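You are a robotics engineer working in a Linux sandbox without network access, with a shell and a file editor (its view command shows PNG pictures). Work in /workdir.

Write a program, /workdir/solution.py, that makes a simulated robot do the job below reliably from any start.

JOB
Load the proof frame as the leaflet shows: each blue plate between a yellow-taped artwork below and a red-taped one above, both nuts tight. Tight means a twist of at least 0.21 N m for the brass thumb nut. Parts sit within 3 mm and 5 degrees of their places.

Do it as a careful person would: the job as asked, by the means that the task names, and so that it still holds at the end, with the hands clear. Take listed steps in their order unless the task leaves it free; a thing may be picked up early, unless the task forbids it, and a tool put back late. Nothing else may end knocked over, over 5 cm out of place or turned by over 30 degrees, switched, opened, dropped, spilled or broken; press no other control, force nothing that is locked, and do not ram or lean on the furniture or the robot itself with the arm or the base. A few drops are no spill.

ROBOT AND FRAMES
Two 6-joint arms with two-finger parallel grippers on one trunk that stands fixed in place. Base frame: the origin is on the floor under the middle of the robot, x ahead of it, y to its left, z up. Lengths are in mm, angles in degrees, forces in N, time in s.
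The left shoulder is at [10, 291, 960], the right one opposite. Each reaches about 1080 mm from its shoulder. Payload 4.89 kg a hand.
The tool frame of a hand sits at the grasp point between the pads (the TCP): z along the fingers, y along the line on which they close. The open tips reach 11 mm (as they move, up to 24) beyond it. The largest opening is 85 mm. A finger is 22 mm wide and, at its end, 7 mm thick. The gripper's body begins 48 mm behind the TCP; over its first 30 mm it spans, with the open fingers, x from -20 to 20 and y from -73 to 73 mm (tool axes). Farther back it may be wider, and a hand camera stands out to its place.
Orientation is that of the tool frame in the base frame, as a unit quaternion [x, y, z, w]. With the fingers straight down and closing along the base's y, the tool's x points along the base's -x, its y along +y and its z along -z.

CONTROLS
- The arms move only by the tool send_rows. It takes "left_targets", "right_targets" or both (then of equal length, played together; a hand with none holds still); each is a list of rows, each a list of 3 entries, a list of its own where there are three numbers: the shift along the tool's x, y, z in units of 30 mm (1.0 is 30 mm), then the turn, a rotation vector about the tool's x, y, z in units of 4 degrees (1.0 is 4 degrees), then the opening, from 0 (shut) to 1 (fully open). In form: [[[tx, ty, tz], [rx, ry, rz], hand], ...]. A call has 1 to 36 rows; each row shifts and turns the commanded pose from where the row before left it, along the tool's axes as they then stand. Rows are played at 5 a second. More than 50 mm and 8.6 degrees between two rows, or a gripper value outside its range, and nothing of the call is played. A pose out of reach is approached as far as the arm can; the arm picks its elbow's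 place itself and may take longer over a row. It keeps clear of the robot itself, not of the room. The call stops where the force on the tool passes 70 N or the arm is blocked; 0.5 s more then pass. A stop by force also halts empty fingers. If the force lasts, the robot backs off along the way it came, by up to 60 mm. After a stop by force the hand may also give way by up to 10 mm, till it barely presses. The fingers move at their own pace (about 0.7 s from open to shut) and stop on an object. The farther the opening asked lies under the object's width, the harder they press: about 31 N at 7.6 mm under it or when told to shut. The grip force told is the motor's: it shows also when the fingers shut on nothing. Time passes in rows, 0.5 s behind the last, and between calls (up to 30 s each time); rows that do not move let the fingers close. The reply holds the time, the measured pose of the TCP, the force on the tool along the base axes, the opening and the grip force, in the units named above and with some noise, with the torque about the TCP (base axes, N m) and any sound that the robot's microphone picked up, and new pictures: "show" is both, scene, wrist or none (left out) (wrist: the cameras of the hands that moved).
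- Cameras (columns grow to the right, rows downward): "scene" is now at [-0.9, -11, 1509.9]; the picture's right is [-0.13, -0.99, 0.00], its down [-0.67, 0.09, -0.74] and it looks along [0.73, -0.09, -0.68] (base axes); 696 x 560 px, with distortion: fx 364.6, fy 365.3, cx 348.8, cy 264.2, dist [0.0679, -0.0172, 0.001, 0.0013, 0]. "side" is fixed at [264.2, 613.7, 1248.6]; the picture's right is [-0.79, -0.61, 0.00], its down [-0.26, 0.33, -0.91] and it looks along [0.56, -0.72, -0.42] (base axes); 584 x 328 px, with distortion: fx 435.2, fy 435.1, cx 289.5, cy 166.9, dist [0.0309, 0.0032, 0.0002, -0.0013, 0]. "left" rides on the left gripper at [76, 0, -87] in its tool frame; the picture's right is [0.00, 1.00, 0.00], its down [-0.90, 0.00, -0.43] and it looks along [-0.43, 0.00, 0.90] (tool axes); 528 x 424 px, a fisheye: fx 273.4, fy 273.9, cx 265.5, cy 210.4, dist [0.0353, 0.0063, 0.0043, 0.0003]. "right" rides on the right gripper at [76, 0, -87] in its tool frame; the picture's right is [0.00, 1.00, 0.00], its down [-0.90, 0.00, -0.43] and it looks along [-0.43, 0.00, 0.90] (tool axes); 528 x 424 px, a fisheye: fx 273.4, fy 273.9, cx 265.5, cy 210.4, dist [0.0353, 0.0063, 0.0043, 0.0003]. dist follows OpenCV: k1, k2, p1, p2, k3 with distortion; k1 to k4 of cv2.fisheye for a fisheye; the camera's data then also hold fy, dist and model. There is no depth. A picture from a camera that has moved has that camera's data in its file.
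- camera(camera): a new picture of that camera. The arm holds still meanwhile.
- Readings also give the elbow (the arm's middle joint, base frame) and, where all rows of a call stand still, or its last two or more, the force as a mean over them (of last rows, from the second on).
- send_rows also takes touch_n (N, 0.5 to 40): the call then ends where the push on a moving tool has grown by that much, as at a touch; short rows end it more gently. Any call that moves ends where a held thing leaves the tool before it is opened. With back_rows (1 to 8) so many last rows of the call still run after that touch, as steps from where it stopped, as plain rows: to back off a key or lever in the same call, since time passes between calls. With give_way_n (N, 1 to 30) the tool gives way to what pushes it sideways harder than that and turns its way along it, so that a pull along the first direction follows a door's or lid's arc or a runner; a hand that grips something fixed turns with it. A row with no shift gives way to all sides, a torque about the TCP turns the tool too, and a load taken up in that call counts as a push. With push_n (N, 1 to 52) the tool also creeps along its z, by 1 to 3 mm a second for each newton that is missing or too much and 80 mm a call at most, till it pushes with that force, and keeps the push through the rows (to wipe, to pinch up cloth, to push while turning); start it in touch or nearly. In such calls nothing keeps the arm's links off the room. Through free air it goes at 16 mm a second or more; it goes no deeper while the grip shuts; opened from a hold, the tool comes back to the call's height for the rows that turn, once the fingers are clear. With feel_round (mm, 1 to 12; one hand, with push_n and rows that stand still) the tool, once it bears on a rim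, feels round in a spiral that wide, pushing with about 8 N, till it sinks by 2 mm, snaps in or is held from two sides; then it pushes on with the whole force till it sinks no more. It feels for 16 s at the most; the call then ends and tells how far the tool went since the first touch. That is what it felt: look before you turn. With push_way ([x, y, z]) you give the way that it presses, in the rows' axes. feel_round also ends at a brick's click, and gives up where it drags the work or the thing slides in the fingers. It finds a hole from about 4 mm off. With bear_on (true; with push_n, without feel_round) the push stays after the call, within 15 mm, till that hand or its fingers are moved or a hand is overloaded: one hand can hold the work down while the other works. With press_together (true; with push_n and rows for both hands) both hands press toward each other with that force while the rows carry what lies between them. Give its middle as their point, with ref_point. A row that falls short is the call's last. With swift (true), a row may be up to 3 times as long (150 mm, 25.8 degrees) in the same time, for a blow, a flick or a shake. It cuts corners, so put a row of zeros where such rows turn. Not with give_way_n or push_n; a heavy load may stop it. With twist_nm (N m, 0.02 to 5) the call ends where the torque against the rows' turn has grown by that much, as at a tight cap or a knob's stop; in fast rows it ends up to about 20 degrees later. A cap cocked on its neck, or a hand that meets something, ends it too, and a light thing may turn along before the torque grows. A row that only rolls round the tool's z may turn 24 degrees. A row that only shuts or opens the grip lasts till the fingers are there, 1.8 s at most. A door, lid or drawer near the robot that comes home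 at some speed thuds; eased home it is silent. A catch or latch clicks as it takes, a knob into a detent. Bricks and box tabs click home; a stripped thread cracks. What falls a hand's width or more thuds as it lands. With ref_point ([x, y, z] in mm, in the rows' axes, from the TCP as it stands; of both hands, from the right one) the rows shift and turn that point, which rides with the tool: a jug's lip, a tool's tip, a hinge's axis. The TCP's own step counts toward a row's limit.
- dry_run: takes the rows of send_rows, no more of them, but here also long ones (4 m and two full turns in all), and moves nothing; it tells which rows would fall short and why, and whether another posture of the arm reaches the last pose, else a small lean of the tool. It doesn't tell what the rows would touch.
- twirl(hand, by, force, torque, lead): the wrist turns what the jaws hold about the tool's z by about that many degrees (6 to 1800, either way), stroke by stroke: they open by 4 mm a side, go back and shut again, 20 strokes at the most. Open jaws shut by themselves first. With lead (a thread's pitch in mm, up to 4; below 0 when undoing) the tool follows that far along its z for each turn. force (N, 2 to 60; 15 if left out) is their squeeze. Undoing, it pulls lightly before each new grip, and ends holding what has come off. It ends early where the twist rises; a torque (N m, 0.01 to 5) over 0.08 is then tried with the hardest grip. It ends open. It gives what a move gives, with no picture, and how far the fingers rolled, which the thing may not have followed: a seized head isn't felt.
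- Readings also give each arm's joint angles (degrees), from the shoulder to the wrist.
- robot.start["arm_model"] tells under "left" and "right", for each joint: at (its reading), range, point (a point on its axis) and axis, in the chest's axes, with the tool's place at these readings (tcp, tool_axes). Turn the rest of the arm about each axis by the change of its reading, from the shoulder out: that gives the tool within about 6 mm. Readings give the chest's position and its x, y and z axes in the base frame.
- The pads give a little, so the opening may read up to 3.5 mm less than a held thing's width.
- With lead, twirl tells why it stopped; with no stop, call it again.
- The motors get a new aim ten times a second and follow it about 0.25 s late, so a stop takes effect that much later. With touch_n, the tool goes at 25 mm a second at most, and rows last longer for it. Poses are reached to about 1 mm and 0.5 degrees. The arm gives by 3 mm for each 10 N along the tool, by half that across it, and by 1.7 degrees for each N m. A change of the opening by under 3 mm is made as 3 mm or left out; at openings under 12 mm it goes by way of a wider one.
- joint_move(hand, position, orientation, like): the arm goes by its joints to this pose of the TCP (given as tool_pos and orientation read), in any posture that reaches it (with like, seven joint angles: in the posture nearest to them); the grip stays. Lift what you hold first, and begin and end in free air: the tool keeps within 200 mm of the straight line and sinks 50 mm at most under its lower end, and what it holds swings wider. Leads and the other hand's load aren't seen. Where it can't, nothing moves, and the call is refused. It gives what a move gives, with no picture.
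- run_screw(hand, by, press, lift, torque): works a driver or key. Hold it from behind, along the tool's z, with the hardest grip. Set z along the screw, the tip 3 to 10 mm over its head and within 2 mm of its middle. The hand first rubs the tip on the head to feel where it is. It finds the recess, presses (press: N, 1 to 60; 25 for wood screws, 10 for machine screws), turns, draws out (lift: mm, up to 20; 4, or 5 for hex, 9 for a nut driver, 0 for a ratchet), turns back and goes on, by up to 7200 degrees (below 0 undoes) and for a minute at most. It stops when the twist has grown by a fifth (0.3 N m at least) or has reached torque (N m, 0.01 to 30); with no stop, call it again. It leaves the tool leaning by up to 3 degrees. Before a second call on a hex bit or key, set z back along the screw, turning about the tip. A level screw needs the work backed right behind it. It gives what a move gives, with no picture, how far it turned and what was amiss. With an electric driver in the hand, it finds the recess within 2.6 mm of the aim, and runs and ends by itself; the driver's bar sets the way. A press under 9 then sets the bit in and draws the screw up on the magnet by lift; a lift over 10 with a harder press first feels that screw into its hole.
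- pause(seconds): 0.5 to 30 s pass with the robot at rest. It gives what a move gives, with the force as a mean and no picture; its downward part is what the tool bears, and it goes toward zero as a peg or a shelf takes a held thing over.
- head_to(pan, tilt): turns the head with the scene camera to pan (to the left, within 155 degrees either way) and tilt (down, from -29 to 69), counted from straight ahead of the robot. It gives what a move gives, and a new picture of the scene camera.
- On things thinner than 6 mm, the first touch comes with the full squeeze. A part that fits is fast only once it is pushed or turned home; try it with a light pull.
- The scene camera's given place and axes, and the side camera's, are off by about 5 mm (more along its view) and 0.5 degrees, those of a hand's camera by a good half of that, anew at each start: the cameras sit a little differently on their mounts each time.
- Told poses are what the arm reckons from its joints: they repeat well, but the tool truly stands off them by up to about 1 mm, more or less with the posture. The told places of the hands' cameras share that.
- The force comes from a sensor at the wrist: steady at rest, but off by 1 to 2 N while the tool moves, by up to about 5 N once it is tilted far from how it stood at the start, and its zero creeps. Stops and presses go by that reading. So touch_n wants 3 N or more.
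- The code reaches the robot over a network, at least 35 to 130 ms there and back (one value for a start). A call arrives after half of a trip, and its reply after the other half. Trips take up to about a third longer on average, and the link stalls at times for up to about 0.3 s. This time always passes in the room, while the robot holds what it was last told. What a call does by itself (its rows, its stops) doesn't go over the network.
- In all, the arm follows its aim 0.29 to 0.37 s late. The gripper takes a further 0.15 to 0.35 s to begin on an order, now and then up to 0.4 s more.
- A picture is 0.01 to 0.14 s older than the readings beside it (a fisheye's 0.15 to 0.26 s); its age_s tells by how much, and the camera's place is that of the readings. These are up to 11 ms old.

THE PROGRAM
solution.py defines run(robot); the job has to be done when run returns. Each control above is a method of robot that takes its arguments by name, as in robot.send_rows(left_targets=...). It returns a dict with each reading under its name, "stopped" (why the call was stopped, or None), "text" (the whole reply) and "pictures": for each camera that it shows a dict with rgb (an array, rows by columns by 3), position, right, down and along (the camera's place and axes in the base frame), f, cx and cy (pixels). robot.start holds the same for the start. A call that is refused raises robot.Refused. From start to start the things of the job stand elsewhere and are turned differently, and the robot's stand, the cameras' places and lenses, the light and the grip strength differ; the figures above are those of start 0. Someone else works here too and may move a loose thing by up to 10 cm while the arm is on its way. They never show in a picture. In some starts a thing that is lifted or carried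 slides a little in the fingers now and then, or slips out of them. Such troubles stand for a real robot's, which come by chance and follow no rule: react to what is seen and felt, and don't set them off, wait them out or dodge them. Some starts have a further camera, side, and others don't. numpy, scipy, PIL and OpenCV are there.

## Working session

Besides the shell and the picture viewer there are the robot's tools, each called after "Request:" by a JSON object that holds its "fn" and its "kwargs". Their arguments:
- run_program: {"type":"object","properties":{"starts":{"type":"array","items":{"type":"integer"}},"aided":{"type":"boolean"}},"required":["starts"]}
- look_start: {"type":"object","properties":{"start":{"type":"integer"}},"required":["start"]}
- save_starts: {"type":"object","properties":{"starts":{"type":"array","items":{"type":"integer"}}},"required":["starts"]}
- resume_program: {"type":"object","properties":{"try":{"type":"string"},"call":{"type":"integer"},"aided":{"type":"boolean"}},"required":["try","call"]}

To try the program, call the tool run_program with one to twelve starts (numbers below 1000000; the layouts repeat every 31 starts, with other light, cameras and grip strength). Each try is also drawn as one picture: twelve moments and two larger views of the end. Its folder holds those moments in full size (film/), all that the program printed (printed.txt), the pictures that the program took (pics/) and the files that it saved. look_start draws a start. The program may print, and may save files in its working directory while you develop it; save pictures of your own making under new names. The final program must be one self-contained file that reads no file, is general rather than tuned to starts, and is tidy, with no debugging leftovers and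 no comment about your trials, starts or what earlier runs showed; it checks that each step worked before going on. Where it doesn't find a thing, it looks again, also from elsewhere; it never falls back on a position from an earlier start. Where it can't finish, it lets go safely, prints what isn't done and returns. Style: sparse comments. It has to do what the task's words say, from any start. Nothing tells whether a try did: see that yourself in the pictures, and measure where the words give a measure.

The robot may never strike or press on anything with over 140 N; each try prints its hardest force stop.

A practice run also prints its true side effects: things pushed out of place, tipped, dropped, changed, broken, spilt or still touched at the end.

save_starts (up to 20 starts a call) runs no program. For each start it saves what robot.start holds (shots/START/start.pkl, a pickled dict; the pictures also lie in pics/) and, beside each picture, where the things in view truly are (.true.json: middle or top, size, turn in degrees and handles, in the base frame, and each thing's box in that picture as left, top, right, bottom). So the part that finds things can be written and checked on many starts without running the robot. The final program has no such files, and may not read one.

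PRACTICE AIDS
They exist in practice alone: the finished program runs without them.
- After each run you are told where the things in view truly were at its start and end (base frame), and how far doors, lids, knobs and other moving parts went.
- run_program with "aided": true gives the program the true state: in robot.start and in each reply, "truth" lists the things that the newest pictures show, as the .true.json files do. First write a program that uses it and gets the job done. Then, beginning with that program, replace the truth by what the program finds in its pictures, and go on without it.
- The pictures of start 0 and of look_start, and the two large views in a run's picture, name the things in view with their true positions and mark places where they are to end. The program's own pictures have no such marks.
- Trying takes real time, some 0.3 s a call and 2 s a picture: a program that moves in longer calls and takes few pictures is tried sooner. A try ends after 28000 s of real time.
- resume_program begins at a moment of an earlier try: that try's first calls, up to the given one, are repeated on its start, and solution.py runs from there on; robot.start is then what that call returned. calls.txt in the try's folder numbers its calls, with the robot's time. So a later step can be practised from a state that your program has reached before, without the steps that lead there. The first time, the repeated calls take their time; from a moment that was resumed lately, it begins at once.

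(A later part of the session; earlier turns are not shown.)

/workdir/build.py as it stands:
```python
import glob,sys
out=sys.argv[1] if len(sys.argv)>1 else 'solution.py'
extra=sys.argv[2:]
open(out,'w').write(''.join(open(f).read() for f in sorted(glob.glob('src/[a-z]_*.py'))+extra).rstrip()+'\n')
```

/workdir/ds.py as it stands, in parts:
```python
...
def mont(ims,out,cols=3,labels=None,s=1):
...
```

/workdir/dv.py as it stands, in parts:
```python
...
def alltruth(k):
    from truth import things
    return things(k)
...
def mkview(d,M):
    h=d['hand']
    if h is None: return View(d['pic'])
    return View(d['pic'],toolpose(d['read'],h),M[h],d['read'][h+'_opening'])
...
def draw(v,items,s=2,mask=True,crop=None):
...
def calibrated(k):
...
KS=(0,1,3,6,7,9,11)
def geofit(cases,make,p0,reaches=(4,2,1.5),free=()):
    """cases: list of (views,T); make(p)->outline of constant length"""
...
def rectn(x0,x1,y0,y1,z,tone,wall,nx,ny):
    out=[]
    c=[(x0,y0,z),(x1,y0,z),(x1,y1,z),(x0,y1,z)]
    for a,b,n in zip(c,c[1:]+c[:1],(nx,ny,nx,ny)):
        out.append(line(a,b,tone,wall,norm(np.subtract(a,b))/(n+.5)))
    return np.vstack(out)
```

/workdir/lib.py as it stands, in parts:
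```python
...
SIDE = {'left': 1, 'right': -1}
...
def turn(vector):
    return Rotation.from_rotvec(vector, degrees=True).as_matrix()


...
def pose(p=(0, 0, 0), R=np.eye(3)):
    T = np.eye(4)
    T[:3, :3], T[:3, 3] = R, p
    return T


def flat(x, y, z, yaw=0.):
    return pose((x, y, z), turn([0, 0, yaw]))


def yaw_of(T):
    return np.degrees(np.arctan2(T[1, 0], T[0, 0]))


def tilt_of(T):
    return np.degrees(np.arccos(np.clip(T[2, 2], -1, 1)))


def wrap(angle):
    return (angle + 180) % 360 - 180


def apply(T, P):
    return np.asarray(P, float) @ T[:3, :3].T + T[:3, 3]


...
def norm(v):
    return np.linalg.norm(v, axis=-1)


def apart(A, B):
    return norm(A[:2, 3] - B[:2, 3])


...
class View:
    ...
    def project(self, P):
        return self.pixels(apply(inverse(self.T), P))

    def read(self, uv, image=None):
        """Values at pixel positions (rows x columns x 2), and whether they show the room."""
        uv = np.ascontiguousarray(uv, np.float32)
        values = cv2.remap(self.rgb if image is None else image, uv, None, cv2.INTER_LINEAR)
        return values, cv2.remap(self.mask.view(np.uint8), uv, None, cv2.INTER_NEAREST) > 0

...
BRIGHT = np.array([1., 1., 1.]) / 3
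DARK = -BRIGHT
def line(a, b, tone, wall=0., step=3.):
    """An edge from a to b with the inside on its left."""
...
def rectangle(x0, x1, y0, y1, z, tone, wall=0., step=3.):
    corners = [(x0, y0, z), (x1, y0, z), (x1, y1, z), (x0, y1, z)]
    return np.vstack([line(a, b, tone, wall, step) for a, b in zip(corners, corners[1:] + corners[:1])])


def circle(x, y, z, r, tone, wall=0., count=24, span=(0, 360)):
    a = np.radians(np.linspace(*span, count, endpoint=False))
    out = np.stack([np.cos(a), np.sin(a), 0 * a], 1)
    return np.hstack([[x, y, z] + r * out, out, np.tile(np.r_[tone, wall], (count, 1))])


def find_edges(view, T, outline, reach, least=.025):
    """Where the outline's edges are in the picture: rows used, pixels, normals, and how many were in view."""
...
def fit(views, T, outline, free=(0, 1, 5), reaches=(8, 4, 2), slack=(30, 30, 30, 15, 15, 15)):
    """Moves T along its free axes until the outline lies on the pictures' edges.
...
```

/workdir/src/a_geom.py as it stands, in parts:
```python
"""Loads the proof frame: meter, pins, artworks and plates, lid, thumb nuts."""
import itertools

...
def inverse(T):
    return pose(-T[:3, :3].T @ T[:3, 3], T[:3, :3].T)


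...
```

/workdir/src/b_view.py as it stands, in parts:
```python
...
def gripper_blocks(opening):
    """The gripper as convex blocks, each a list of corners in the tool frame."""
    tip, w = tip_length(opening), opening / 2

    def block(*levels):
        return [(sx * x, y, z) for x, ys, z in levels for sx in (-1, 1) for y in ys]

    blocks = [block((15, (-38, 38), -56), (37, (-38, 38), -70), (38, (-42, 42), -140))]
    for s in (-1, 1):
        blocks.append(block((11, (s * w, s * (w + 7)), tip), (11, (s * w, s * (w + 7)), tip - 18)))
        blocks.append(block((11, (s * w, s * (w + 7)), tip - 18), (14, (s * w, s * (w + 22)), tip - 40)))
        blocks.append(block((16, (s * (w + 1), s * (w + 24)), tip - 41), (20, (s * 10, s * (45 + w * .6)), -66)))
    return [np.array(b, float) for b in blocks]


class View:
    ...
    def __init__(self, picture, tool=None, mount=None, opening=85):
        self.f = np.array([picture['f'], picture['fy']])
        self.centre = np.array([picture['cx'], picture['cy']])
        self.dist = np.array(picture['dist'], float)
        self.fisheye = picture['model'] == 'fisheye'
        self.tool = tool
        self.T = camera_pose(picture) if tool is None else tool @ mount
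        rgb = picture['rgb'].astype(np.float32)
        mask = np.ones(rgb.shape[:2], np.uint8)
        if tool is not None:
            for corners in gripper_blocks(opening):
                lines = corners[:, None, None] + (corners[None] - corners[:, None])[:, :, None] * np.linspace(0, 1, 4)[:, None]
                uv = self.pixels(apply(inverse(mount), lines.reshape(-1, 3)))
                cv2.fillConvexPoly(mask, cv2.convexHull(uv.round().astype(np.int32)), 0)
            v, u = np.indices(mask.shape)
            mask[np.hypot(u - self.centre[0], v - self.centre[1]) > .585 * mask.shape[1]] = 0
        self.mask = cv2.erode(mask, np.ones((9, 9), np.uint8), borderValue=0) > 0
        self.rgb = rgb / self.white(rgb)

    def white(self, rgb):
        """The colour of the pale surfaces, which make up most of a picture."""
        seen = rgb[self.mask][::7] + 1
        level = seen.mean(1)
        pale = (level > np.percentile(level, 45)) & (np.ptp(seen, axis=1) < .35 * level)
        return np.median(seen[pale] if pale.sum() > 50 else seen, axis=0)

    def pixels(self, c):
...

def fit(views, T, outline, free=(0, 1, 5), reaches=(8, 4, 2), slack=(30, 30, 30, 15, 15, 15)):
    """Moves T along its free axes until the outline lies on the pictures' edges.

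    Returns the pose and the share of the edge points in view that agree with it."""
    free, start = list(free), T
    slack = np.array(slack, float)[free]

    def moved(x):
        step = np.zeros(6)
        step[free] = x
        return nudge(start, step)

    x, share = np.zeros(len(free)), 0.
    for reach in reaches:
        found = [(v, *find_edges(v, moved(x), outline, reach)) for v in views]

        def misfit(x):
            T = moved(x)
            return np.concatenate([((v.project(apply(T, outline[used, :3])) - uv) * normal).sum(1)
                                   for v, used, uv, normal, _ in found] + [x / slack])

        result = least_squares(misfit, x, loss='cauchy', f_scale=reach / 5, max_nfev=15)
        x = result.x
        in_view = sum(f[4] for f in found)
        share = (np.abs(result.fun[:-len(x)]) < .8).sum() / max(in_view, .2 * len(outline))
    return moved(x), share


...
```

View /workdir/tmp/m.png

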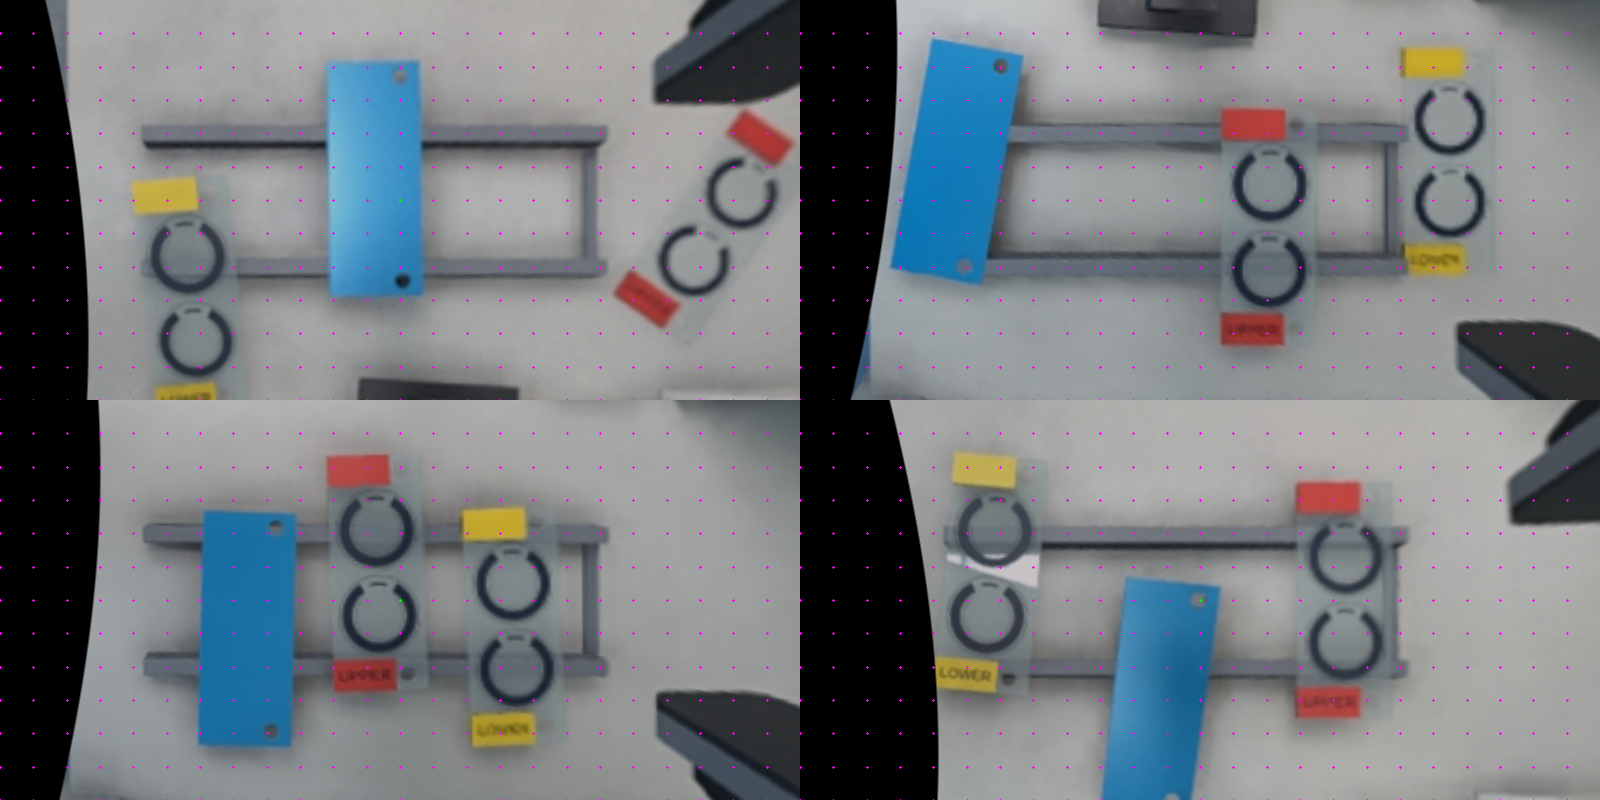

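```bash
cd /workdir && cat > src/c_parts.py <<'E'

# ---------------------------------------------------------------- the parts

# A part's frame lies under its middle: x along its length, y toward its register holes.
PEDESTALS = (-95., 95.)
PIN_HOLES = (-156., -34., 34., 156.)
STUDS = (-182., 182.)
SOCKETS = (-67.5, -22.5, 22.5, 67.5)
HOLE_Y, FLOOR, DECK, STUD_TOP, RAIL_TOP = 16., 12.5, 29., 61., 14.
LAYERS = ('yellow', 'blue', 'red')
SIZE = {'yellow': (140, 56, 3), 'blue': (140, 56, 1), 'red': (140, 56, 3), 'lid': (394, 56, 8),
        'pin': (8, 8, 34), 'meter': (31.5, 31.5, 21), 'nut': (28.5, 28.5, 15)}
ROUND = ('pin', 'meter', 'nut')
NAME = {'yellow': 'yellow-taped artwork', 'blue': 'blue plate', 'red': 'red-taped artwork', 'lid': 'lid',
        'pin': 'register pin', 'meter': 'light meter', 'nut': 'thumb nut'}

WARM = np.array([.55, 0, -.55])
DECKS = [np.vstack([rectangle(x - 70.1, x + 70.1, -24.1, 24.1, DECK, BRIGHT, 16)]
                   + [circle(x + side, HOLE_Y, DECK, 3.9, DARK, -18) for side in (-61, 61)]) for x in PEDESTALS]
RIM = np.vstack([rectangle(-204.9, 204.9, -47.9, 47.9, 11.9, DARK, 12, 5),
                 rectangle(-55.2, 55.2, -46.1, -31.8, 13.3, BRIGHT, step=2)])
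ARTWORK = np.vstack([rectangle(x - 9.1, x + 9.1, -28.3, 9.1, 2.7, WARM) for x in (-61.1, 61.1)]
                    + [circle(x, 0, 3, r, tone, span=(-135, 145))
                       for x in (-25.5, 25.5) for r, tone in ((21.9, DARK), (16.2, BRIGHT))])
OUTLINE = {
    'base': np.vstack(DECKS + [RIM]),
    'yellow': ARTWORK,
    'red': ARTWORK,
    'blue': np.vstack([rectangle(-70, 70, -28, 28, .8, -WARM)]
                      + [circle(x, HOLE_Y, .8, 4.25, WARM, count=20) for x in (-61, 61)]),
    'lid': np.vstack([rectangle(-196.8, 196.8, -28.1, 28.1, z, DARK, wall, 4) for z, wall in ((8, 8), (.3, -8))]
                     + [circle(x, 0, 8, 4.5, DARK, count=12) for x in STUDS]),
    'nut': np.vstack([circle(0, 0, 15, 14.05, WARM, 10, 36), circle(0, 0, 5.2, 14.05, WARM, -10, 36),
                      circle(0, 0, 15, 4.1, DARK, count=12)]),
    'meter': np.vstack([circle(0, 0, 20.2, 15.75, WARM, 20, 36), circle(0, 0, 1, 15.75, WARM, -20, 36),
                        circle(0, 0, 21.2, 10.8, -WARM), circle(0, 0, 21.2, 5.1, BRIGHT, count=16)]),
    'holder': np.vstack([rectangle(-79.8, 79.8, -12.45, 12.45, 12.1, BRIGHT, 12)]
                        + [circle(x, 0, 12.1, 4.6, DARK, -22) for x in SOCKETS]),
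    'rack': np.vstack([rectangle(-139, 139, y - 5, y + 5, z, DARK, wall)
                       for y in (-40, 40) for z, wall in ((RAIL_TOP, RAIL_TOP), (0, -RAIL_TOP))]
                      + [line((134, -30, 4), (134, 30, 4), DARK, step=1.5), line((124, 30, 4), (124, -30, 4), DARK, step=1.5)]),
}

# Solid shapes, as boxes (x0, x1, y0, y1, z0, z1).
SOLID = {kind: [(-l / 2, l / 2, -w / 2, w / 2, 0, h)] for kind, (l, w, h) in SIZE.items()}
SOLID['base'] = ([(-205, 205, -48, 48, 0, 13), (-20, 20, -20, 20, 0, 21)]
                 + [(x - 70, x + 70, -24, 24, 0, DECK) for x in PEDESTALS]
                 + [(x - 12, x + 12, -20, 20, 0, 35) for x in STUDS] + [(x - 4, x + 4, -4, 4, 0, STUD_TOP) for x in STUDS])
SOLID['rack'] = [(-139, 139, y - 5, y + 5, 0, RAIL_TOP) for y in (-40, 40)] + [(124, 134, -35, 35, 0, 6)]
SOLID['stand'] = [(x - 5, x + 5, -42, 42, 0, RAIL_TOP) for x in (-130, 130)] + [(-125, 125, -5, 5, 0, 6)]
SOLID['holder'] = [(-80, 80, -12.5, 12.5, 0, 12)]
SOLID['leaflet'] = [(-215, 215, 0, 330, -40, 0)]
LEAFLET_BEHIND_STAND = pose((0, 48, 0), turn([54, 0, 0]))


class Thing:
    def __init__(self, kind, T, placed=False):
        self.kind, self.T, self.placed = kind, T, placed


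# ---------------------------------------------------------------- finding parts

def search(view, outline, level, centre, extent, count=4, yaws=(0, 360), cell=2.):
    """The level poses around centre at which the picture's edges match the outline best."""
    size = norm(outline[:, :2]).max()
    points = outline[::max(1, len(outline) // 150)]
    pad = int(size / cell) + 2
    nx, ny = (int(e / cell) for e in np.broadcast_to(extent, 2))
    X, Y = np.meshgrid(centre[0] + cell * np.arange(-nx - pad, nx + pad + 1), centre[1] + cell * np.arange(-ny - pad, ny + pad + 1))
    planes, slopes, responses = {}, {}, {}

    def response(height, tone, direction):
        if height not in planes:
            colour, seen = view.read(view.project(np.stack([X, Y, 0 * X + level + height], -1)))
            planes[height] = colour, cv2.erode(seen.view(np.uint8), np.ones((5, 5)))
        if (height, tone) not in slopes:
            colour, seen = planes[height]
            smooth = cv2.GaussianBlur(colour @ np.float32(tone), (0, 0), .8)
            gx, gy = (cv2.Sobel(smooth, -1, *d) / 8 for d in ((1, 0), (0, 1)))
            weight = seen / (np.hypot(gx, gy) + .03)
            slopes[height, tone] = -gx * weight, -gy * weight
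        if (height, tone, direction) not in responses:
            gx, gy = slopes[height, tone]
            a = direction * np.pi / 8
            match = np.maximum(gx * np.float32(np.cos(a)) + gy * np.float32(np.sin(a)), 0) ** 2
            responses[height, tone, direction] = cv2.blur(cv2.dilate(match, np.ones((3, 3))), (2, 2)) + match
        return responses[height, tone, direction]

    best = np.zeros((2 * ny + 1, 2 * nx + 1), np.float32)
    best_yaw = best.copy()
    for yaw in np.arange(*yaws, np.degrees(2 * cell / size)):
        R = turn([0, 0, yaw])
        cells = (points[:, :3] @ R.T / cell).round().astype(int) + pad
        out = points[:, 3:6] @ R.T
        directions = (np.arctan2(out[:, 1], out[:, 0]) * 8 / np.pi).round().astype(int) % 16
        score = np.zeros_like(best)
        for point, (i, j, _), direction in zip(points, cells, directions):
            score += response(6 * round(point[2] / 6), tuple(point[6:9]), direction)[j:j + 2 * ny + 1, i:i + 2 * nx + 1]
        best_yaw[score > best] = yaw
        best = np.maximum(best, score)
    found = []
    for _ in range(count):
        j, i = np.unravel_index(best.argmax(), best.shape)
        if best[j, i] < .2 * len(points):
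            break
        found.append(flat(centre[0] + cell * (i - nx), centre[1] + cell * (j - ny), level, best_yaw[j, i]))
        cv2.circle(best, (int(i), int(j)), int(min(size, 25) / cell), 0, -1)
    return found


def colour_fits(view, kind, T):
    """Tells yellow tape from red, and brass from orange."""
    if kind in ('yellow', 'red'):
        spots = [(x, y, 2.7) for x in (-67, -55, 55, 67) for y in (-24, -10, 5)]
    elif kind in ('nut', 'meter'):
        spots = circle(0, 0, SIZE[kind][2], 13 if kind == 'meter' else 9, DARK)[:, :3]
    else:
        return True
    colours, seen = view.colours(apply(T, spots))
    if not seen.any():
        return False
    r, g, b = np.median(colours[seen], axis=0)
    return r - b > .08 and (g - b > .55 * (r - b)) == (kind in ('yellow', 'nut'))


def refit(views, kind, T, reaches=(8, 4, 2)):
    """The pose of a part that is near T, and how well it fits (0 to 1)."""
    free = range(6) if kind in LAYERS else (0, 1, 2) if kind in ROUND else (0, 1, 5)
    T, share = fit(views, T, OUTLINE[kind], free, reaches)
    return T, share * colour_fits(views[-1], kind, T)


def find(view, kind, level, centre, extent, count=3, least=.6, cell=2.):
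    """The parts of a kind that the picture shows around centre, best first."""
    yaws = (0, 1) if kind in ROUND else (0, 180) if kind in ('lid', 'holder', 'base', 'blue') else (0, 360)
    found = []
    for T in search(view, OUTLINE[kind], level, centre, extent, count, yaws, cell):
        ways = [T, T @ flat(0, 0, 0, 180)] if kind in ('base', 'blue') else [T]
        T, share = max((refit([view], kind, way, (5, 3, 2)) for way in ways), key=lambda f: f[1])
        if share > least and all(apart(T, other) > 12 for other, _ in found):
            found.append((T, share))
    return sorted(found, key=lambda f: -f[1])

E
cat > t_find.py <<'E'
from dv import *
import time
key={'yellow':'yellow','red':'red-t','blue':'blue','nut':'nut','meter':'meter','lid':'lid','base':'base'}
def report(kind,F,k,z):
    tr=[t for t in alltruth(k) if key.get(kind,'##') in t['name']]
    lid=[t for t in alltruth(k) if 'lid' in t['name']][0]['centre']
    if kind=='holder': tr=[dict(centre=[lid[0]-240,lid[1]+110,0],yaw=90,foot_top_z=[740])]
    if kind=='rack': tr=[dict(centre=[lid[0]-135,lid[1]+s*335,0],yaw=0,foot_top_z=[740]) for s in (-1,1)]
    o=[]
    for T,sh in F:
        t=min(tr,key=lambda t:norm(T[:2,3]-t['centre'][:2])); d=T[:2,3]-t['centre'][:2]
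        dy=0 if kind in ROUND else wrap(yaw_of(T)-t['yaw'])
        if kind in('lid','holder'): dy=wrap(2*dy)/2
        o.append(f"({d[0]:.0f},{d[1]:.0f},{T[2,3]-t['foot_top_z'][0]:.0f},{dy:.0f}d,t{tilt_of(T):.0f} s{sh:.2f})")
    return kind+' '+' '.join(o)
if __name__=='__main__':
  for k in KS:
    D,M,B=calibrated(k); z=B['right'][2,3]; t0=time.time()
    F=find(mkview(D[0],M),'base',740,(800,-100),(250,500),2,.3,3); print(k,'scene',report('base',F,k,z),round(time.time()-t0,1))
    S=[mkview(d,M) for d in D if d['tag']=='survey']; c=B['right'][:2,3]
    t0=time.time()
    print('  ',' | '.join(report(kind,find(S[1],kind,z+(14 if kind=='lid' else 0),c,(260,330),n,.3),k,z) for kind,n in (('base',1),('lid',3),('holder',2),('nut',3),('meter',2))),round(time.time()-t0,1))
    for v,s in ((S[0],-1),(S[2],1)):
        t0=time.time()
        print('  ',' | '.join(report(kind,find(v,kind,z+(0 if kind=='rack' else 8),c+[0,335*s],(250,170),n,.3),k,z) for kind,n in (('rack',2),('yellow',3),('blue',2),('red',3))),round(time.time()-t0,1))
E
python t_find.py
```

```text
0 scene base (-11,8,0,-0d,t0 s0.95) 0.8
   base (0,0,-0,0d,t0 s0.96) | lid (0,-1,-0,-0d,t0 s0.80) (-115,-15,-0,5d,t0 s0.45) (-113,-40,-0,5d,t0 s0.44) | holder (1,0,-0,-0d,t0 s0.95) (0,-45,-0,-0d,t0 s0.69) | nut (1,0,0,0d,t0 s1.00) (-0,-6,-17,0d,t0 s1.00) | meter (-1,-3,-6,0d,t0 s0.85) 2.8
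   rack  | yellow (0,-1,-1,-1d,t1 s1.00) (-67,23,-5,125d,t6 s0.32) | blue (0,1,-3,-0d,t2 s1.00) (0,-12,-3,180d,t6 s0.56) | red (-0,0,-0,-0d,t0 s1.00) 2.0
   rack (-19,-0,-0,0d,t0 s0.45) | yellow (0,0,-1,-0d,t1 s0.99) | blue (-0,-0,-1,0d,t1 s1.00) (1,12,-2,1d,t3 s0.56) | red (0,0,0,-1d,t1 s1.00) 2.0
1 scene base (9,5,0,-1d,t0 s0.76) 0.7
   base (-1,1,-0,-0d,t0 s0.94) | lid (-0,0,-0,-0d,t0 s0.98) (-151,32,-0,-2d,t0 s0.49) (-115,31,-0,-2d,t0 s0.39) | holder (0,1,-0,-0d,t0 s0.84) (-0,-44,-0,-0d,t0 s0.67) | nut (-0,-1,-5,0d,t0 s1.00) (-0,-3,-10,0d,t0 s0.96) (288,-217,-190,0d,t0 s0.50) | meter (-1,2,-2,0d,t0 s0.92) 2.9
   rack  | yellow (0,0,-1,-0d,t1 s1.00) (-19,-1,-0,180d,t1 s0.43) | blue (0,1,-2,0d,t1 s1.00) (1,26,-2,-180d,t0 s0.48) | red (0,0,-1,-0d,t0 s1.00) 2.0
   rack (-6,-10,-0,-0d,t0 s0.32) (-38,-10,-0,-0d,t0 s0.31) | yellow (-0,-0,-1,0d,t1 s0.98) | blue (-0,-0,-0,-1d,t0 s1.00) (-0,12,-0,179d,t0 s0.57) | red (0,-1,-1,-0d,t1 s1.00) 1.8
3 scene base (4,-2,0,-1d,t0 s0.79) 0.6
   base (-1,-0,-1,-0d,t0 s0.99) | lid (-94,16,-1,-3d,t0 s0.50) (-92,43,-1,-3d,t0 s0.46) (-49,1,-1,-3d,t0 s0.39) | holder (-1,-0,-1,0d,t0 s0.99) (-0,-45,-1,0d,t0 s0.69) | nut (-0,-5,-12,0d,t0 s1.00) (-1,2,-7,0d,t0 s0.94) (40,343,-185,0d,t0 s0.52) | meter (-1,1,-5,0d,t0 s0.86) 2.7
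   rack  | yellow (1,1,-1,0d,t0 s1.00) (-19,-2,0,-179d,t1 s0.44) | blue (0,-1,-4,1d,t2 s1.00) (-0,-28,-6,-180d,t2 s0.39) | red (0,-0,11,0d,t10 s1.00) 1.6
   rack (5,-9,-1,0d,t0 s0.54) | yellow (-0,0,12,0d,t10 s1.00) | blue (-1,0,1,-0d,t0 s1.00) (-1,13,1,180d,t0 s0.55) | red (-0,0,0,-0d,t0 s1.00) 1.5
6 scene base (-2,-7,0,0d,t0 s0.82) 0.6
   base (-0,0,-0,0d,t0 s0.97) | lid (0,0,-0,0d,t0 s0.91) (-107,-34,-0,-1d,t0 s0.47) (-107,-9,-0,-1d,t0 s0.47) | holder (0,-1,-0,0d,t0 s0.98) (-0,44,-0,-0d,t0 s0.69) | nut (1,-1,-2,0d,t0 s1.00) (1,-1,-3,0d,t0 s1.00) | meter (1,-1,-1,0d,t0 s1.00) 2.3
   rack  | yellow (1,-0,-0,0d,t0 s1.00) (-53,-13,-4,48d,t3 s0.38) | blue (1,-0,-2,-0d,t1 s1.00) (2,22,-3,180d,t1 s0.46) | red (1,-0,-1,-0d,t0 s1.00) 1.6
   rack (6,-0,-0,0d,t0 s0.62) (-37,-10,-0,0d,t0 s0.36) | yellow (1,0,-1,-0d,t1 s1.00) | blue (0,0,10,-0d,t9 s1.00) (1,13,13,-0d,t10 s0.55) | red (0,-0,-0,-0d,t0 s1.00) 1.6
7 scene base (-3,-9,0,1d,t0 s0.85) 0.5
   base (1,-1,0,0d,t0 s0.97) | lid (2,-1,0,-0d,t0 s0.64) (-112,3,0,4d,t0 s0.46) (-110,-22,0,4d,t0 s0.45) | holder (2,0,0,-0d,t0 s0.99) (2,-45,0,-0d,t0 s0.69) | nut (1,0,3,0d,t0 s1.00) (1,-1,-3,0d,t0 s1.00) | meter (0,-1,-5,0d,t0 s0.95) 2.3
   rack  | yellow (-0,-1,-0,-0d,t1 s1.00) (-77,-47,0,79d,t3 s0.31) | blue (0,0,-1,-0d,t0 s1.00) (1,13,0,180d,t3 s0.55) | red (0,-0,-1,-0d,t0 s1.00) 2.0
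   rack (4,0,0,0d,t0 s0.55) (41,0,0,0d,t0 s0.43) | yellow (-1,-0,-0,1d,t1 s1.00) | blue (-1,0,0,0d,t0 s1.00) (-1,13,-0,0d,t2 s0.57) | red (-1,1,9,0d,t19 s0.93) 2.0
9 scene base (9,-0,0,-0d,t0 s0.84) (99,-34,0,180d,t0 s0.46) 0.6
   base (-0,0,-1,-0d,t0 s0.98) | lid (-49,63,-1,-0d,t0 s0.38) | holder (0,-0,-1,-0d,t0 s0.93) (0,-45,-1,-0d,t0 s0.72) | nut (-0,-3,-8,0d,t0 s1.00) (1,-3,18,0d,t0 s0.91) | meter (0,-1,-6,0d,t0 s1.00) 2.8
   rack (272,167,-1,5d,t0 s0.31) | yellow (1,-1,-1,-1d,t0 s1.00) | blue (-0,-0,-2,-0d,t1 s1.00) (1,25,-2,180d,t0 s0.45) | red (0,-1,-1,-0d,t0 s1.00) 1.8
   rack (5,-0,-1,180d,t0 s0.44) | yellow (-0,-0,-1,-0d,t1 s0.98) | blue (-0,0,-1,-0d,t0 s1.00) (-1,13,-0,180d,t1 s0.56) | red (-0,0,-1,-0d,t0 s1.00) 1.8
11 scene base (8,-1,0,-0d,t0 s0.82) 0.6
   base (0,-1,0,-0d,t0 s0.98) | lid (-0,-0,0,0d,t0 s0.99) (-104,-35,0,-4d,t0 s0.47) (-103,-10,0,-4d,t0 s0.47) | holder (-0,-1,0,0d,t0 s0.99) (-0,-46,0,0d,t0 s0.69) | nut (-0,-1,-1,0d,t0 s1.00) (0,-2,-5,0d,t0 s1.00) | meter (-1,-2,-6,0d,t0 s0.88) 2.7
   rack (27,9,0,-0d,t0 s0.39) | yellow (1,-1,0,0d,t0 s0.98) (-18,-1,0,-180d,t1 s0.43) | blue (1,-1,-1,1d,t1 s1.00) (5,23,-3,-179d,t1 s0.46) | red (0,-0,0,1d,t1 s1.00) 1.7
   rack (7,-4,0,2d,t0 s0.41) | yellow (0,1,-0,-1d,t1 s1.00) | blue (1,-0,-1,0d,t1 s1.00) (2,-24,-2,-179d,t4 s0.46) | red (1,-1,1,0d,t0 s1.00) 1.8
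```

```bash
cd /workdir && python - <<'E'
from dv import *
ims=[]
for k,h in ((0,'right'),(9,'right'),(1,'left')):
    D,M,B=calibrated(k); t=[t for t in alltruth(k) if 'lid' in t['name']][0]['centre']
    d=[d for d in D if d['tag']=='survey' and d['hand']==h][0]; v=mkview(d,M)
    T=flat(t[0]-135,t[1]+335*SIDE[h],B[h][2,3])
    u,uv,n,_=find_edges(v,T,OUTLINE['rack'],3)
    im=draw(v,[],4,False)
    for q,p in zip(uv,v.project(apply(T,OUTLINE['rack'][u,:3]))):
        cv2.circle(im,tuple(((p+.5)*4).astype(int).tolist()),1,(0,255,0),-1);cv2.circle(im,tuple(((q+.5)*4).astype(int).tolist()),1,(255,0,255),-1)
    c=(v.project(T[:3,3])*4).astype(int); ims.append(im[max(0,c[1]-480):c[1]+480,max(0,c[0]-260):c[0]+260])
ds.mont(ims,'tmp/m.png',3)
E
```

```text
(no output)
```

View /workdir/tmp/m.png

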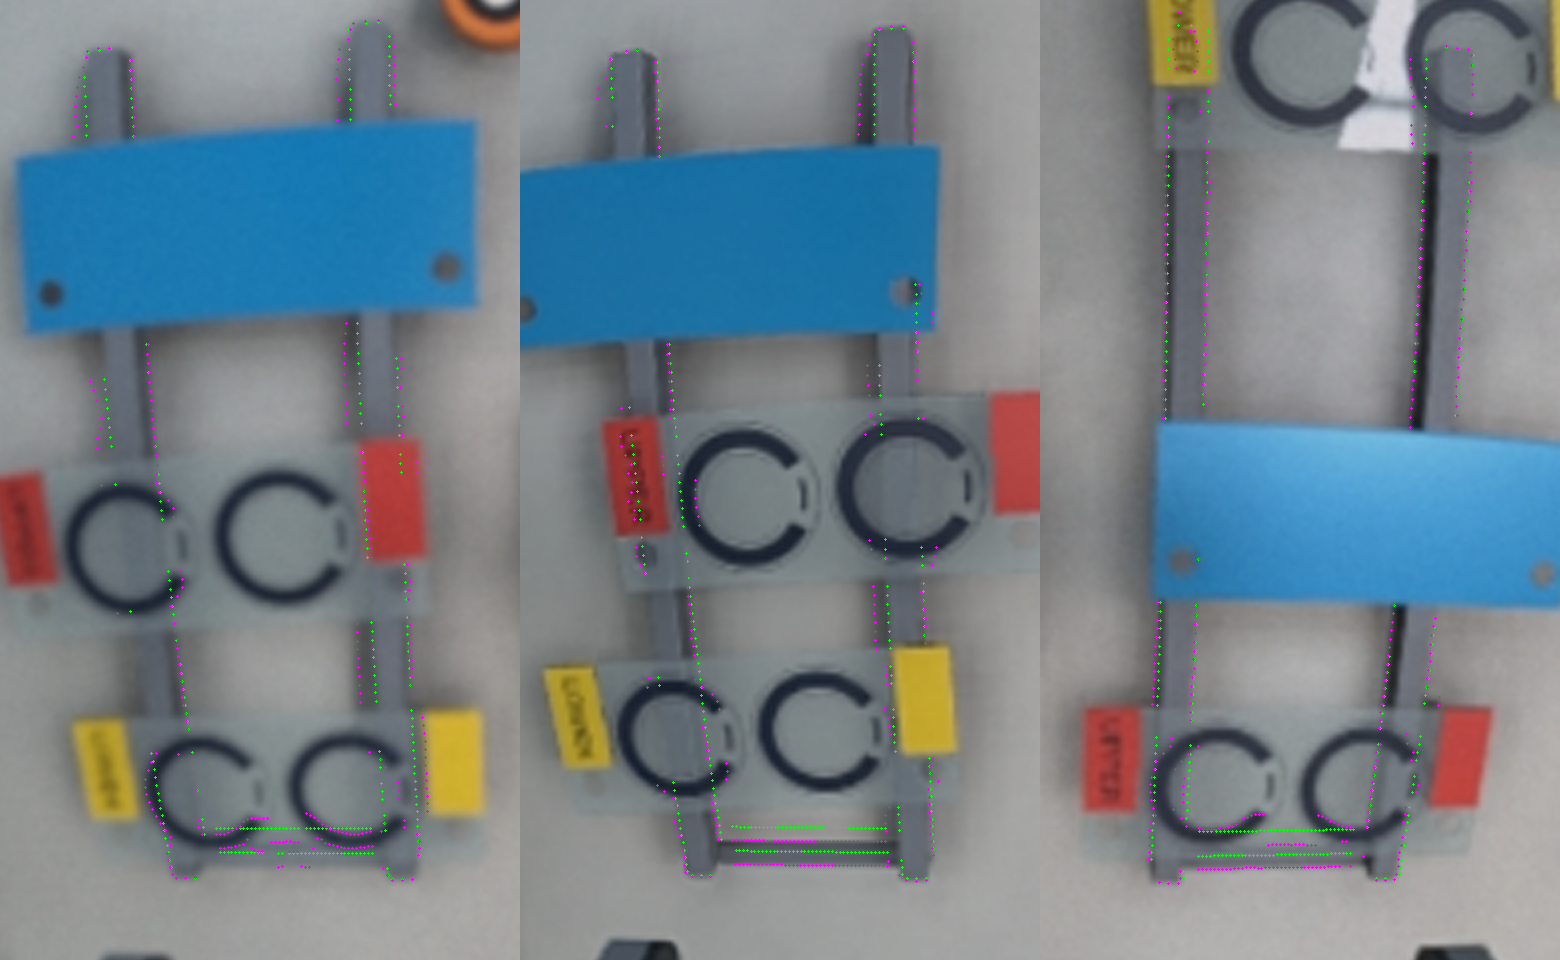

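```bash
cd /workdir && python - <<'E'
s=open('src/b_view.py').read()
s=s.replace('''        mask = np.ones(rgb.shape[:2], np.uint8)
        if tool is not None:
            for corners in gripper_blocks(opening):
                lines = corners[:, None, None] + (corners[None] - corners[:, None])[:, :, None] * np.linspace(0, 1, 4)[:, None]
                uv = self.pixels(apply(inverse(mount), lines.reshape(-1, 3)))
                cv2.fillConvexPoly(mask, cv2.convexHull(uv.round().astype(np.int32)), 0)
            v, u = np.indices(mask.shape)
            mask[np.hypot(u - self.centre[0], v - self.centre[1]) > .585 * mask.shape[1]] = 0
        self.mask = cv2.erode(mask, np.ones((9, 9), np.uint8), borderValue=0) > 0
        self.rgb = rgb / self.white(rgb)
''','''        v, u = np.indices(rgb.shape[:2])
        self.mask = np.hypot(u - self.centre[0], v - self.centre[1]) < .575 * rgb.shape[1]
        self.mask[:3], self.mask[-3:], self.mask[:, :3], self.mask[:, -3:] = False, False, False, False
        if tool is not None:
            self.mask = self.without([apply(tool, block) for block in gripper_blocks(opening)], 4).mask
        self.rgb = rgb / self.white(rgb)

    def without(self, blocks, margin=2):
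        """This view with convex blocks blanked out."""
        hidden = np.zeros(self.mask.shape, np.uint8)
        for corners in blocks:
            steps = np.linspace(0, 1, 2 + int(np.ptp(corners, axis=0).max() / 20))
            pieces = [corners] if len(corners) != 8 else [
                np.vstack([corners[:4] + s * (corners[4:] - corners[:4]) for s in pair]) for pair in zip(steps, steps[1:])]
            for piece in pieces:
                uv = self.project((piece[:, None] + piece[None]).reshape(-1, 3) / 2)
                cv2.fillConvexPoly(hidden, cv2.convexHull(uv.round().astype(np.int32)), 1)
        view = copy.copy(self)
        view.mask = self.mask & (cv2.dilate(hidden, np.ones((2 * margin + 1,) * 2, np.uint8)) == 0)
        return view
''')
s=s.replace("""    blocks = [block((15, (-38, 38), -56), (37, (-38, 38), -70), (38, (-42, 42), -140))]""","""    blocks = [block((15, (-38, 38), -56), (37, (-38, 38), -70)), block((37, (-38, 38), -70), (38, (-42, 42), -140))]""")
s=s.replace('''            pieces = [corners] if len(corners) != 8 else [
                np.vstack([corners[:4] + s * (corners[4:] - corners[:4]) for s in pair]) for pair in zip(steps, steps[1:])]
            for piece in pieces:
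''','''            for pair in zip(steps, steps[1:]):
                piece = np.vstack([corners[:4] + s * (corners[4:] - corners[:4]) for s in pair])
''')
s=s.replace("This view with convex blocks blanked out.","This view with blocks blanked out.").replace("The gripper as convex blocks, each a list of corners in the tool frame.","The gripper as blocks (the four corners of one end, then of the other) in the tool frame.")
open('src/b_view.py','w').write(s)
s=open('src/a_geom.py').read()
s=s.replace("import itertools","import copy\nimport itertools")
open('src/a_geom.py','w').write(s)
s=open('src/c_parts.py').read()
s=s.replace('''        self.kind, self.T, self.placed = kind, T, placed
''','''        self.kind, self.T, self.placed = kind, T, placed

    def blocks(self):
        return [apply(self.T, list(itertools.product(box[:2], box[2:4], box[4:]))) for box in SOLID[self.kind]]


def hide(view, things):
    return view.without([block for thing in things for block in thing.blocks()])
''')
s=s.replace("slopes[height, tone] = -gx * weight, -gy * weight","slopes[height, tone] = -gx * weight, -gy * weight, seen * np.float32(.4)")
s=s.replace("gx, gy = slopes[height, tone]","gx, gy, penalty = slopes[height, tone]").replace("(2, 2)) + match","(2, 2)) + match - penalty")
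s=s.replace("best[j, i] < .2 * len(points)","best[j, i] < .03 * len(points)")
s=s.replace("line((134, -30, 4), (134, 30, 4), DARK, step=1.5), line((124, 30, 4), (124, -30, 4), DARK, step=1.5)]","rectangle(126, 134, -34, 34, z, DARK, wall) for z, wall in ((11, 11), (0, -11))]")
s=s.replace("(124, 134, -35, 35, 0, 6)","(125, 135, -35, 35, 0, 12)")
s=s.replace("free = range(6) if kind in LAYERS else (0, 1, 2) if kind in ROUND else (0, 1, 5)","free = range(6) if kind in LAYERS else (0, 1) if kind in ROUND else (0, 1, 5)")
open('src/c_parts.py','w').write(s)
E
cat > t2.py <<'E'
from t_find import *
cases=[]
for k in KS:
    D,M,B=calibrated(k); z=B['right'][2,3]; c=B['right'][:2,3]
    S=[mkview(d,M) for d in D if d['tag']=='survey']
    lid=[t for t in alltruth(k) if 'lid' in t['name']][0]['centre']
    base=Thing('base',B['right'])
    print(k,'|'.join(report('lid',find(hide(v,[base]),'lid',z+14,c,(260,330),2,.3),k,z) for v in (S[1],mkview([d for d in D if d['tag']=='cal'][3],M))),end=' ')
    for v,s,h in ((S[0],-1,'right'),(S[2],1,'left')):
        th=[Thing(kind,T) for kind in LAYERS for T,sh in find(v,kind,z+8,c+[0,335*s],(250,170),3,.75)]
        w=hide(v,th+[base])
        print(len(th),report('rack',find(w,'rack',z,c+[0,335*s],(150,120),1,.1),k,z),end=' ')
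        cases.append(([hide(mkview(d,M),th+[base]) for d in D if d['hand']==h and ('art' in d['tag'] or 'plate' in d['tag'])]+[w],flat(lid[0]-135,lid[1]+335*s,B[h][2,3])))
    print()
geofit(cases,lambda p:np.vstack([rectn(-p[0],p[0],y-p[1],y+p[1],p[2],DARK,14,80,3) for y in (-p[3],p[3])]),[139,5,14,40])
geofit(cases,lambda p:np.vstack([rectn(p[0],p[1],-30,30,p[2],DARK,10,3,30)]),[126,134,11])
E
python t2.py
```

```text
0 lid (-348,119,-0,-0d,t0 s0.88) (-348,-22,-0,-0d,t0 s0.77)|lid (0,-0,-0,-0d,t0 s0.68) (113,-6,-0,-0d,t0 s0.32) 3 rack (121,-109,-0,-0d,t0 s0.56) 3 rack (20,-0,-0,0d,t0 s0.77) 
1 lid (-349,124,-0,0d,t0 s0.87) (-349,-21,-0,0d,t0 s0.78)|lid (-0,1,-0,0d,t0 s0.94) 3 rack (1,-7,-0,-0d,t0 s0.34) 3 rack (-77,-9,-0,-0d,t0 s0.54) 
3 lid (-349,123,-1,0d,t0 s0.88) (-349,-21,-1,0d,t0 s0.78)|lid (-0,0,-1,0d,t0 s0.89) (-0,-18,-1,0d,t0 s0.74) 3 rack (26,-9,-1,-0d,t0 s0.22) 3 rack (1,1,-1,-0d,t0 s0.84) 
6 lid (-348,120,-0,0d,t0 s0.80) (-348,-22,-0,0d,t0 s0.76)|lid (-0,0,-0,0d,t0 s0.91) (111,3,-0,-0d,t0 s0.33) 3 rack (133,-109,-0,0d,t0 s0.56) 3 rack (-84,-9,-0,-0d,t0 s0.50) 
7 lid (-346,114,0,-0d,t0 s0.97) (-347,-15,0,-0d,t0 s0.82)|lid (1,-1,0,-0d,t0 s0.72) 3 rack (60,-109,0,-0d,t0 s0.45) 3 rack (5,-4,0,3d,t0 s0.58) 
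9 lid (-348,122,-1,-0d,t0 s0.82) (-348,-23,-1,-0d,t0 s0.79)|lid (-0,-0,-1,-0d,t0 s0.98) (-0,-18,-1,-0d,t0 s0.81) 3 rack (3,-7,-1,2d,t0 s0.32) 3 rack (-0,0,-1,-0d,t0 s0.67) 
11 lid (-349,127,0,0d,t0 s0.87) (-348,-18,0,0d,t0 s0.78)|lid (-0,0,0,0d,t0 s0.98) (112,-7,0,0d,t0 s0.33) 3 rack (7,5,0,-3d,t0 s0.34) 3 rack (3,-4,0,2d,t0 s0.49) 
geo [140.15   5.48  12.81  40.04] rms 0.394 n 3013
geo [126.   140.14   3.49] rms 0.258 n 549
```

```bash
cd /workdir && python - <<'E'
s=open('src/c_parts.py').read()
i=s.index("    'rack': np.vstack("); j=s.index("}\n\n# Solid")
s=s[:i]+s[j:]
s=s.replace("# Solid shapes,","""RAILS = np.array([(x, y, 10) for x in range(-138, 139, 6) for y in (-40, 40)] + [(130, y, 8) for y in range(-30, 31, 4)])

# Solid shapes,""")
i=s.index("def search("); j=s.index("def colour_fits")
s=s[:i]+'''def search(view, model, level, centre, extent, count=4, yaws=(0, 360), cell=2.):
    """The level poses around centre that match best. The model is an outline, or points on dark stripes."""
    size = norm(model[:, :2]).max()
    points = model[::max(1, len(model) // 150)]
    pad = int(size / cell) + 2
    nx, ny = (int(e / cell) for e in np.broadcast_to(extent, 2))
    X, Y = np.meshgrid(centre[0] + cell * np.arange(-nx - pad, nx + pad + 1),
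                       centre[1] + cell * np.arange(-ny - pad, ny + pad + 1))

    @functools.cache
    def plane(height):
        colour, seen = view.read(view.project(np.stack([X, Y, 0 * X + level + height], -1)))
        return colour, cv2.erode(seen.view(np.uint8), np.ones((3, 3))).astype(np.float32)

    @functools.cache
    def stripes(height):
        colour, seen = plane(height)
        grey = cv2.GaussianBlur(colour.mean(2), (0, 0), 2 / cell)
        around = cv2.morphologyEx(grey, cv2.MORPH_CLOSE, np.ones((int(15 / cell) * 2 + 1,) * 2))
        return (np.minimum(3 * (around - grey) / (around + .05), 1.4) - .4) * seen

    @functools.cache
    def edges(height, tone, direction):
        colour, seen = plane(height)
        smooth = cv2.GaussianBlur(colour @ np.float32(tone), (0, 0), .8)
        gx, gy = (cv2.Sobel(smooth, -1, *d) / -8 for d in ((1, 0), (0, 1)))
        a = np.float32(direction * np.pi / 8)
        match = (np.maximum(gx * np.cos(a) + gy * np.sin(a), 0) / (np.hypot(gx, gy) + .03)) ** 2 * seen
        return cv2.blur(cv2.dilate(match, np.ones((3, 3))), (2, 2)) + match - .4 * seen

    best = np.zeros((2 * ny + 1, 2 * nx + 1), np.float32)
    best_yaw = best.copy()
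    for yaw in np.arange(*yaws, np.degrees(2 * cell / size)):
        R = turn([0, 0, yaw])
        score = np.zeros_like(best)
        for point, (i, j, _) in zip(points, (points[:, :3] @ R.T / cell).round().astype(int) + pad):
            height = 6 * round(point[2] / 6)
            if len(point) == 3:
                response = stripes(height)
            else:
                direction = round((math.degrees(math.atan2(point[4], point[3])) + yaw) / 22.5) % 16
                response = edges(height, tuple(point[6:9]), direction)
            score += response[j:j + 2 * ny + 1, i:i + 2 * nx + 1]
        best_yaw[score > best] = yaw
        best = np.maximum(best, score)
    found = []
    for _ in range(count):
        j, i = np.unravel_index(best.argmax(), best.shape)
        if best[j, i] < .1 * len(points):
            break
        found.append(flat(centre[0] + cell * (i - nx), centre[1] + cell * (j - ny), level, best_yaw[j, i]))
        cv2.circle(best, (int(i), int(j)), int(min(size, 25) / cell), 0, -1)
    return found


'''+s[j:]
open('src/c_parts.py','w').write(s)
s=open('src/a_geom.py').read()
s=s.replace("import itertools","import functools\nimport itertools\nimport math")
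open('src/a_geom.py','w').write(s)
s=open('src/b_view.py').read()
s=s.replace("max(in_view, .2 * len(outline))","max(in_view, least * len(outline))").replace("slack=(30, 30, 30, 15, 15, 15)):","slack=(30, 30, 30, 15, 15, 15), least=.35):")
open('src/b_view.py','w').write(s)
E
cat > t2.py <<'E'
from t_find import *
for k in KS:
    D,M,B=calibrated(k); z=B['right'][2,3]; c=B['right'][:2,3]
    S=[mkview(d,M) for d in D if d['tag']=='survey']
    base=Thing('base',B['right'])
    print(k,'|'.join(report('lid',find(hide(v,[base]),'lid',z+14,c,(260,330),3,.3),k,z) for v in (S[1],mkview([d for d in D if d['tag']=='cal'][3],M))),end=' ')
    for v,s,h in ((S[0],-1,'right'),(S[2],1,'left')):
        th=[Thing(kind,T) for kind in LAYERS for T,sh in find(v,kind,z+8,c+[0,335*s],(250,170),3,.75)]
        w=hide(v,th+[base]); m=np.mean([t.T[:2,3] for t in th],0)
        print(len(th),report('rack',[(T,0) for T in search(w,RAILS,z,m,(100,80),1)],k,z),end=' ')
    print()
E
python t2.py
```

```text
0 lid (-348,-22,-0,-0d,t0 s0.64) (-348,111,-0,-0d,t0 s0.59) (-349,-93,-0,-0d,t0 s0.59)|lid (0,-0,-0,-0d,t0 s0.68) (98,-247,-0,80d,t0 s0.38) 3 rack  3 rack (-2,-5,-0,0d,t0 s0.00) 
1 lid (-349,-21,-0,0d,t0 s0.64) (-349,132,-0,0d,t0 s0.59) (-349,4,-0,0d,t0 s0.59)|lid (-0,1,-0,0d,t0 s0.94) (110,-271,-0,-1d,t0 s0.36) 3 rack (1,5,-0,-1d,t0 s0.00) 3 rack (-62,-5,-0,179d,t0 s0.00) 
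3 lid (-349,-21,-1,0d,t0 s0.64) (-349,3,-1,0d,t0 s0.59) (-349,125,-1,0d,t0 s0.59)|lid (-0,0,-1,0d,t0 s0.89) (-0,-18,-1,0d,t0 s0.74) (-0,52,-1,0d,t0 s0.61) 3 rack (-41,6,-1,-180d,t0 s0.00) 3 rack (0,-6,-1,0d,t0 s0.00) 
6 lid (-348,-22,-0,0d,t0 s0.64) (-348,0,-0,0d,t0 s0.59) (-348,130,-0,0d,t0 s0.59)|lid (-0,0,-0,0d,t0 s0.91) (0,-79,-0,0d,t0 s0.68) 3 rack  3 rack (-1,-7,-0,0d,t0 s0.00) 
7 lid (-347,-15,0,-0d,t0 s0.64) (-346,116,0,-0d,t0 s0.59) (-346,86,0,-0d,t0 s0.59)|lid (1,-1,0,-0d,t0 s0.72) (1,-79,0,-0d,t0 s0.50) 3 rack  3 rack (-2,-6,0,0d,t0 s0.00) 
9 lid (-348,-23,-1,-0d,t0 s0.64) (-348,-0,-1,-0d,t0 s0.59) (-348,-88,-1,-0d,t0 s0.59)|lid (-0,-0,-1,-0d,t0 s0.98) (-0,-18,-1,-0d,t0 s0.81) (-53,0,-1,0d,t0 s0.48) 3 rack (2,-7,-1,0d,t0 s0.00) 3 rack (-1,-6,-1,-180d,t0 s0.00) 
11 lid (-348,-18,0,0d,t0 s0.64) (-349,133,0,0d,t0 s0.59) (-348,7,0,0d,t0 s0.59)|lid (-0,0,0,0d,t0 s0.98) (-0,-78,0,0d,t0 s0.79) 3 rack (2,6,0,0d,t0 s0.00) 3 rack (2,-6,0,0d,t0 s0.00) 
```

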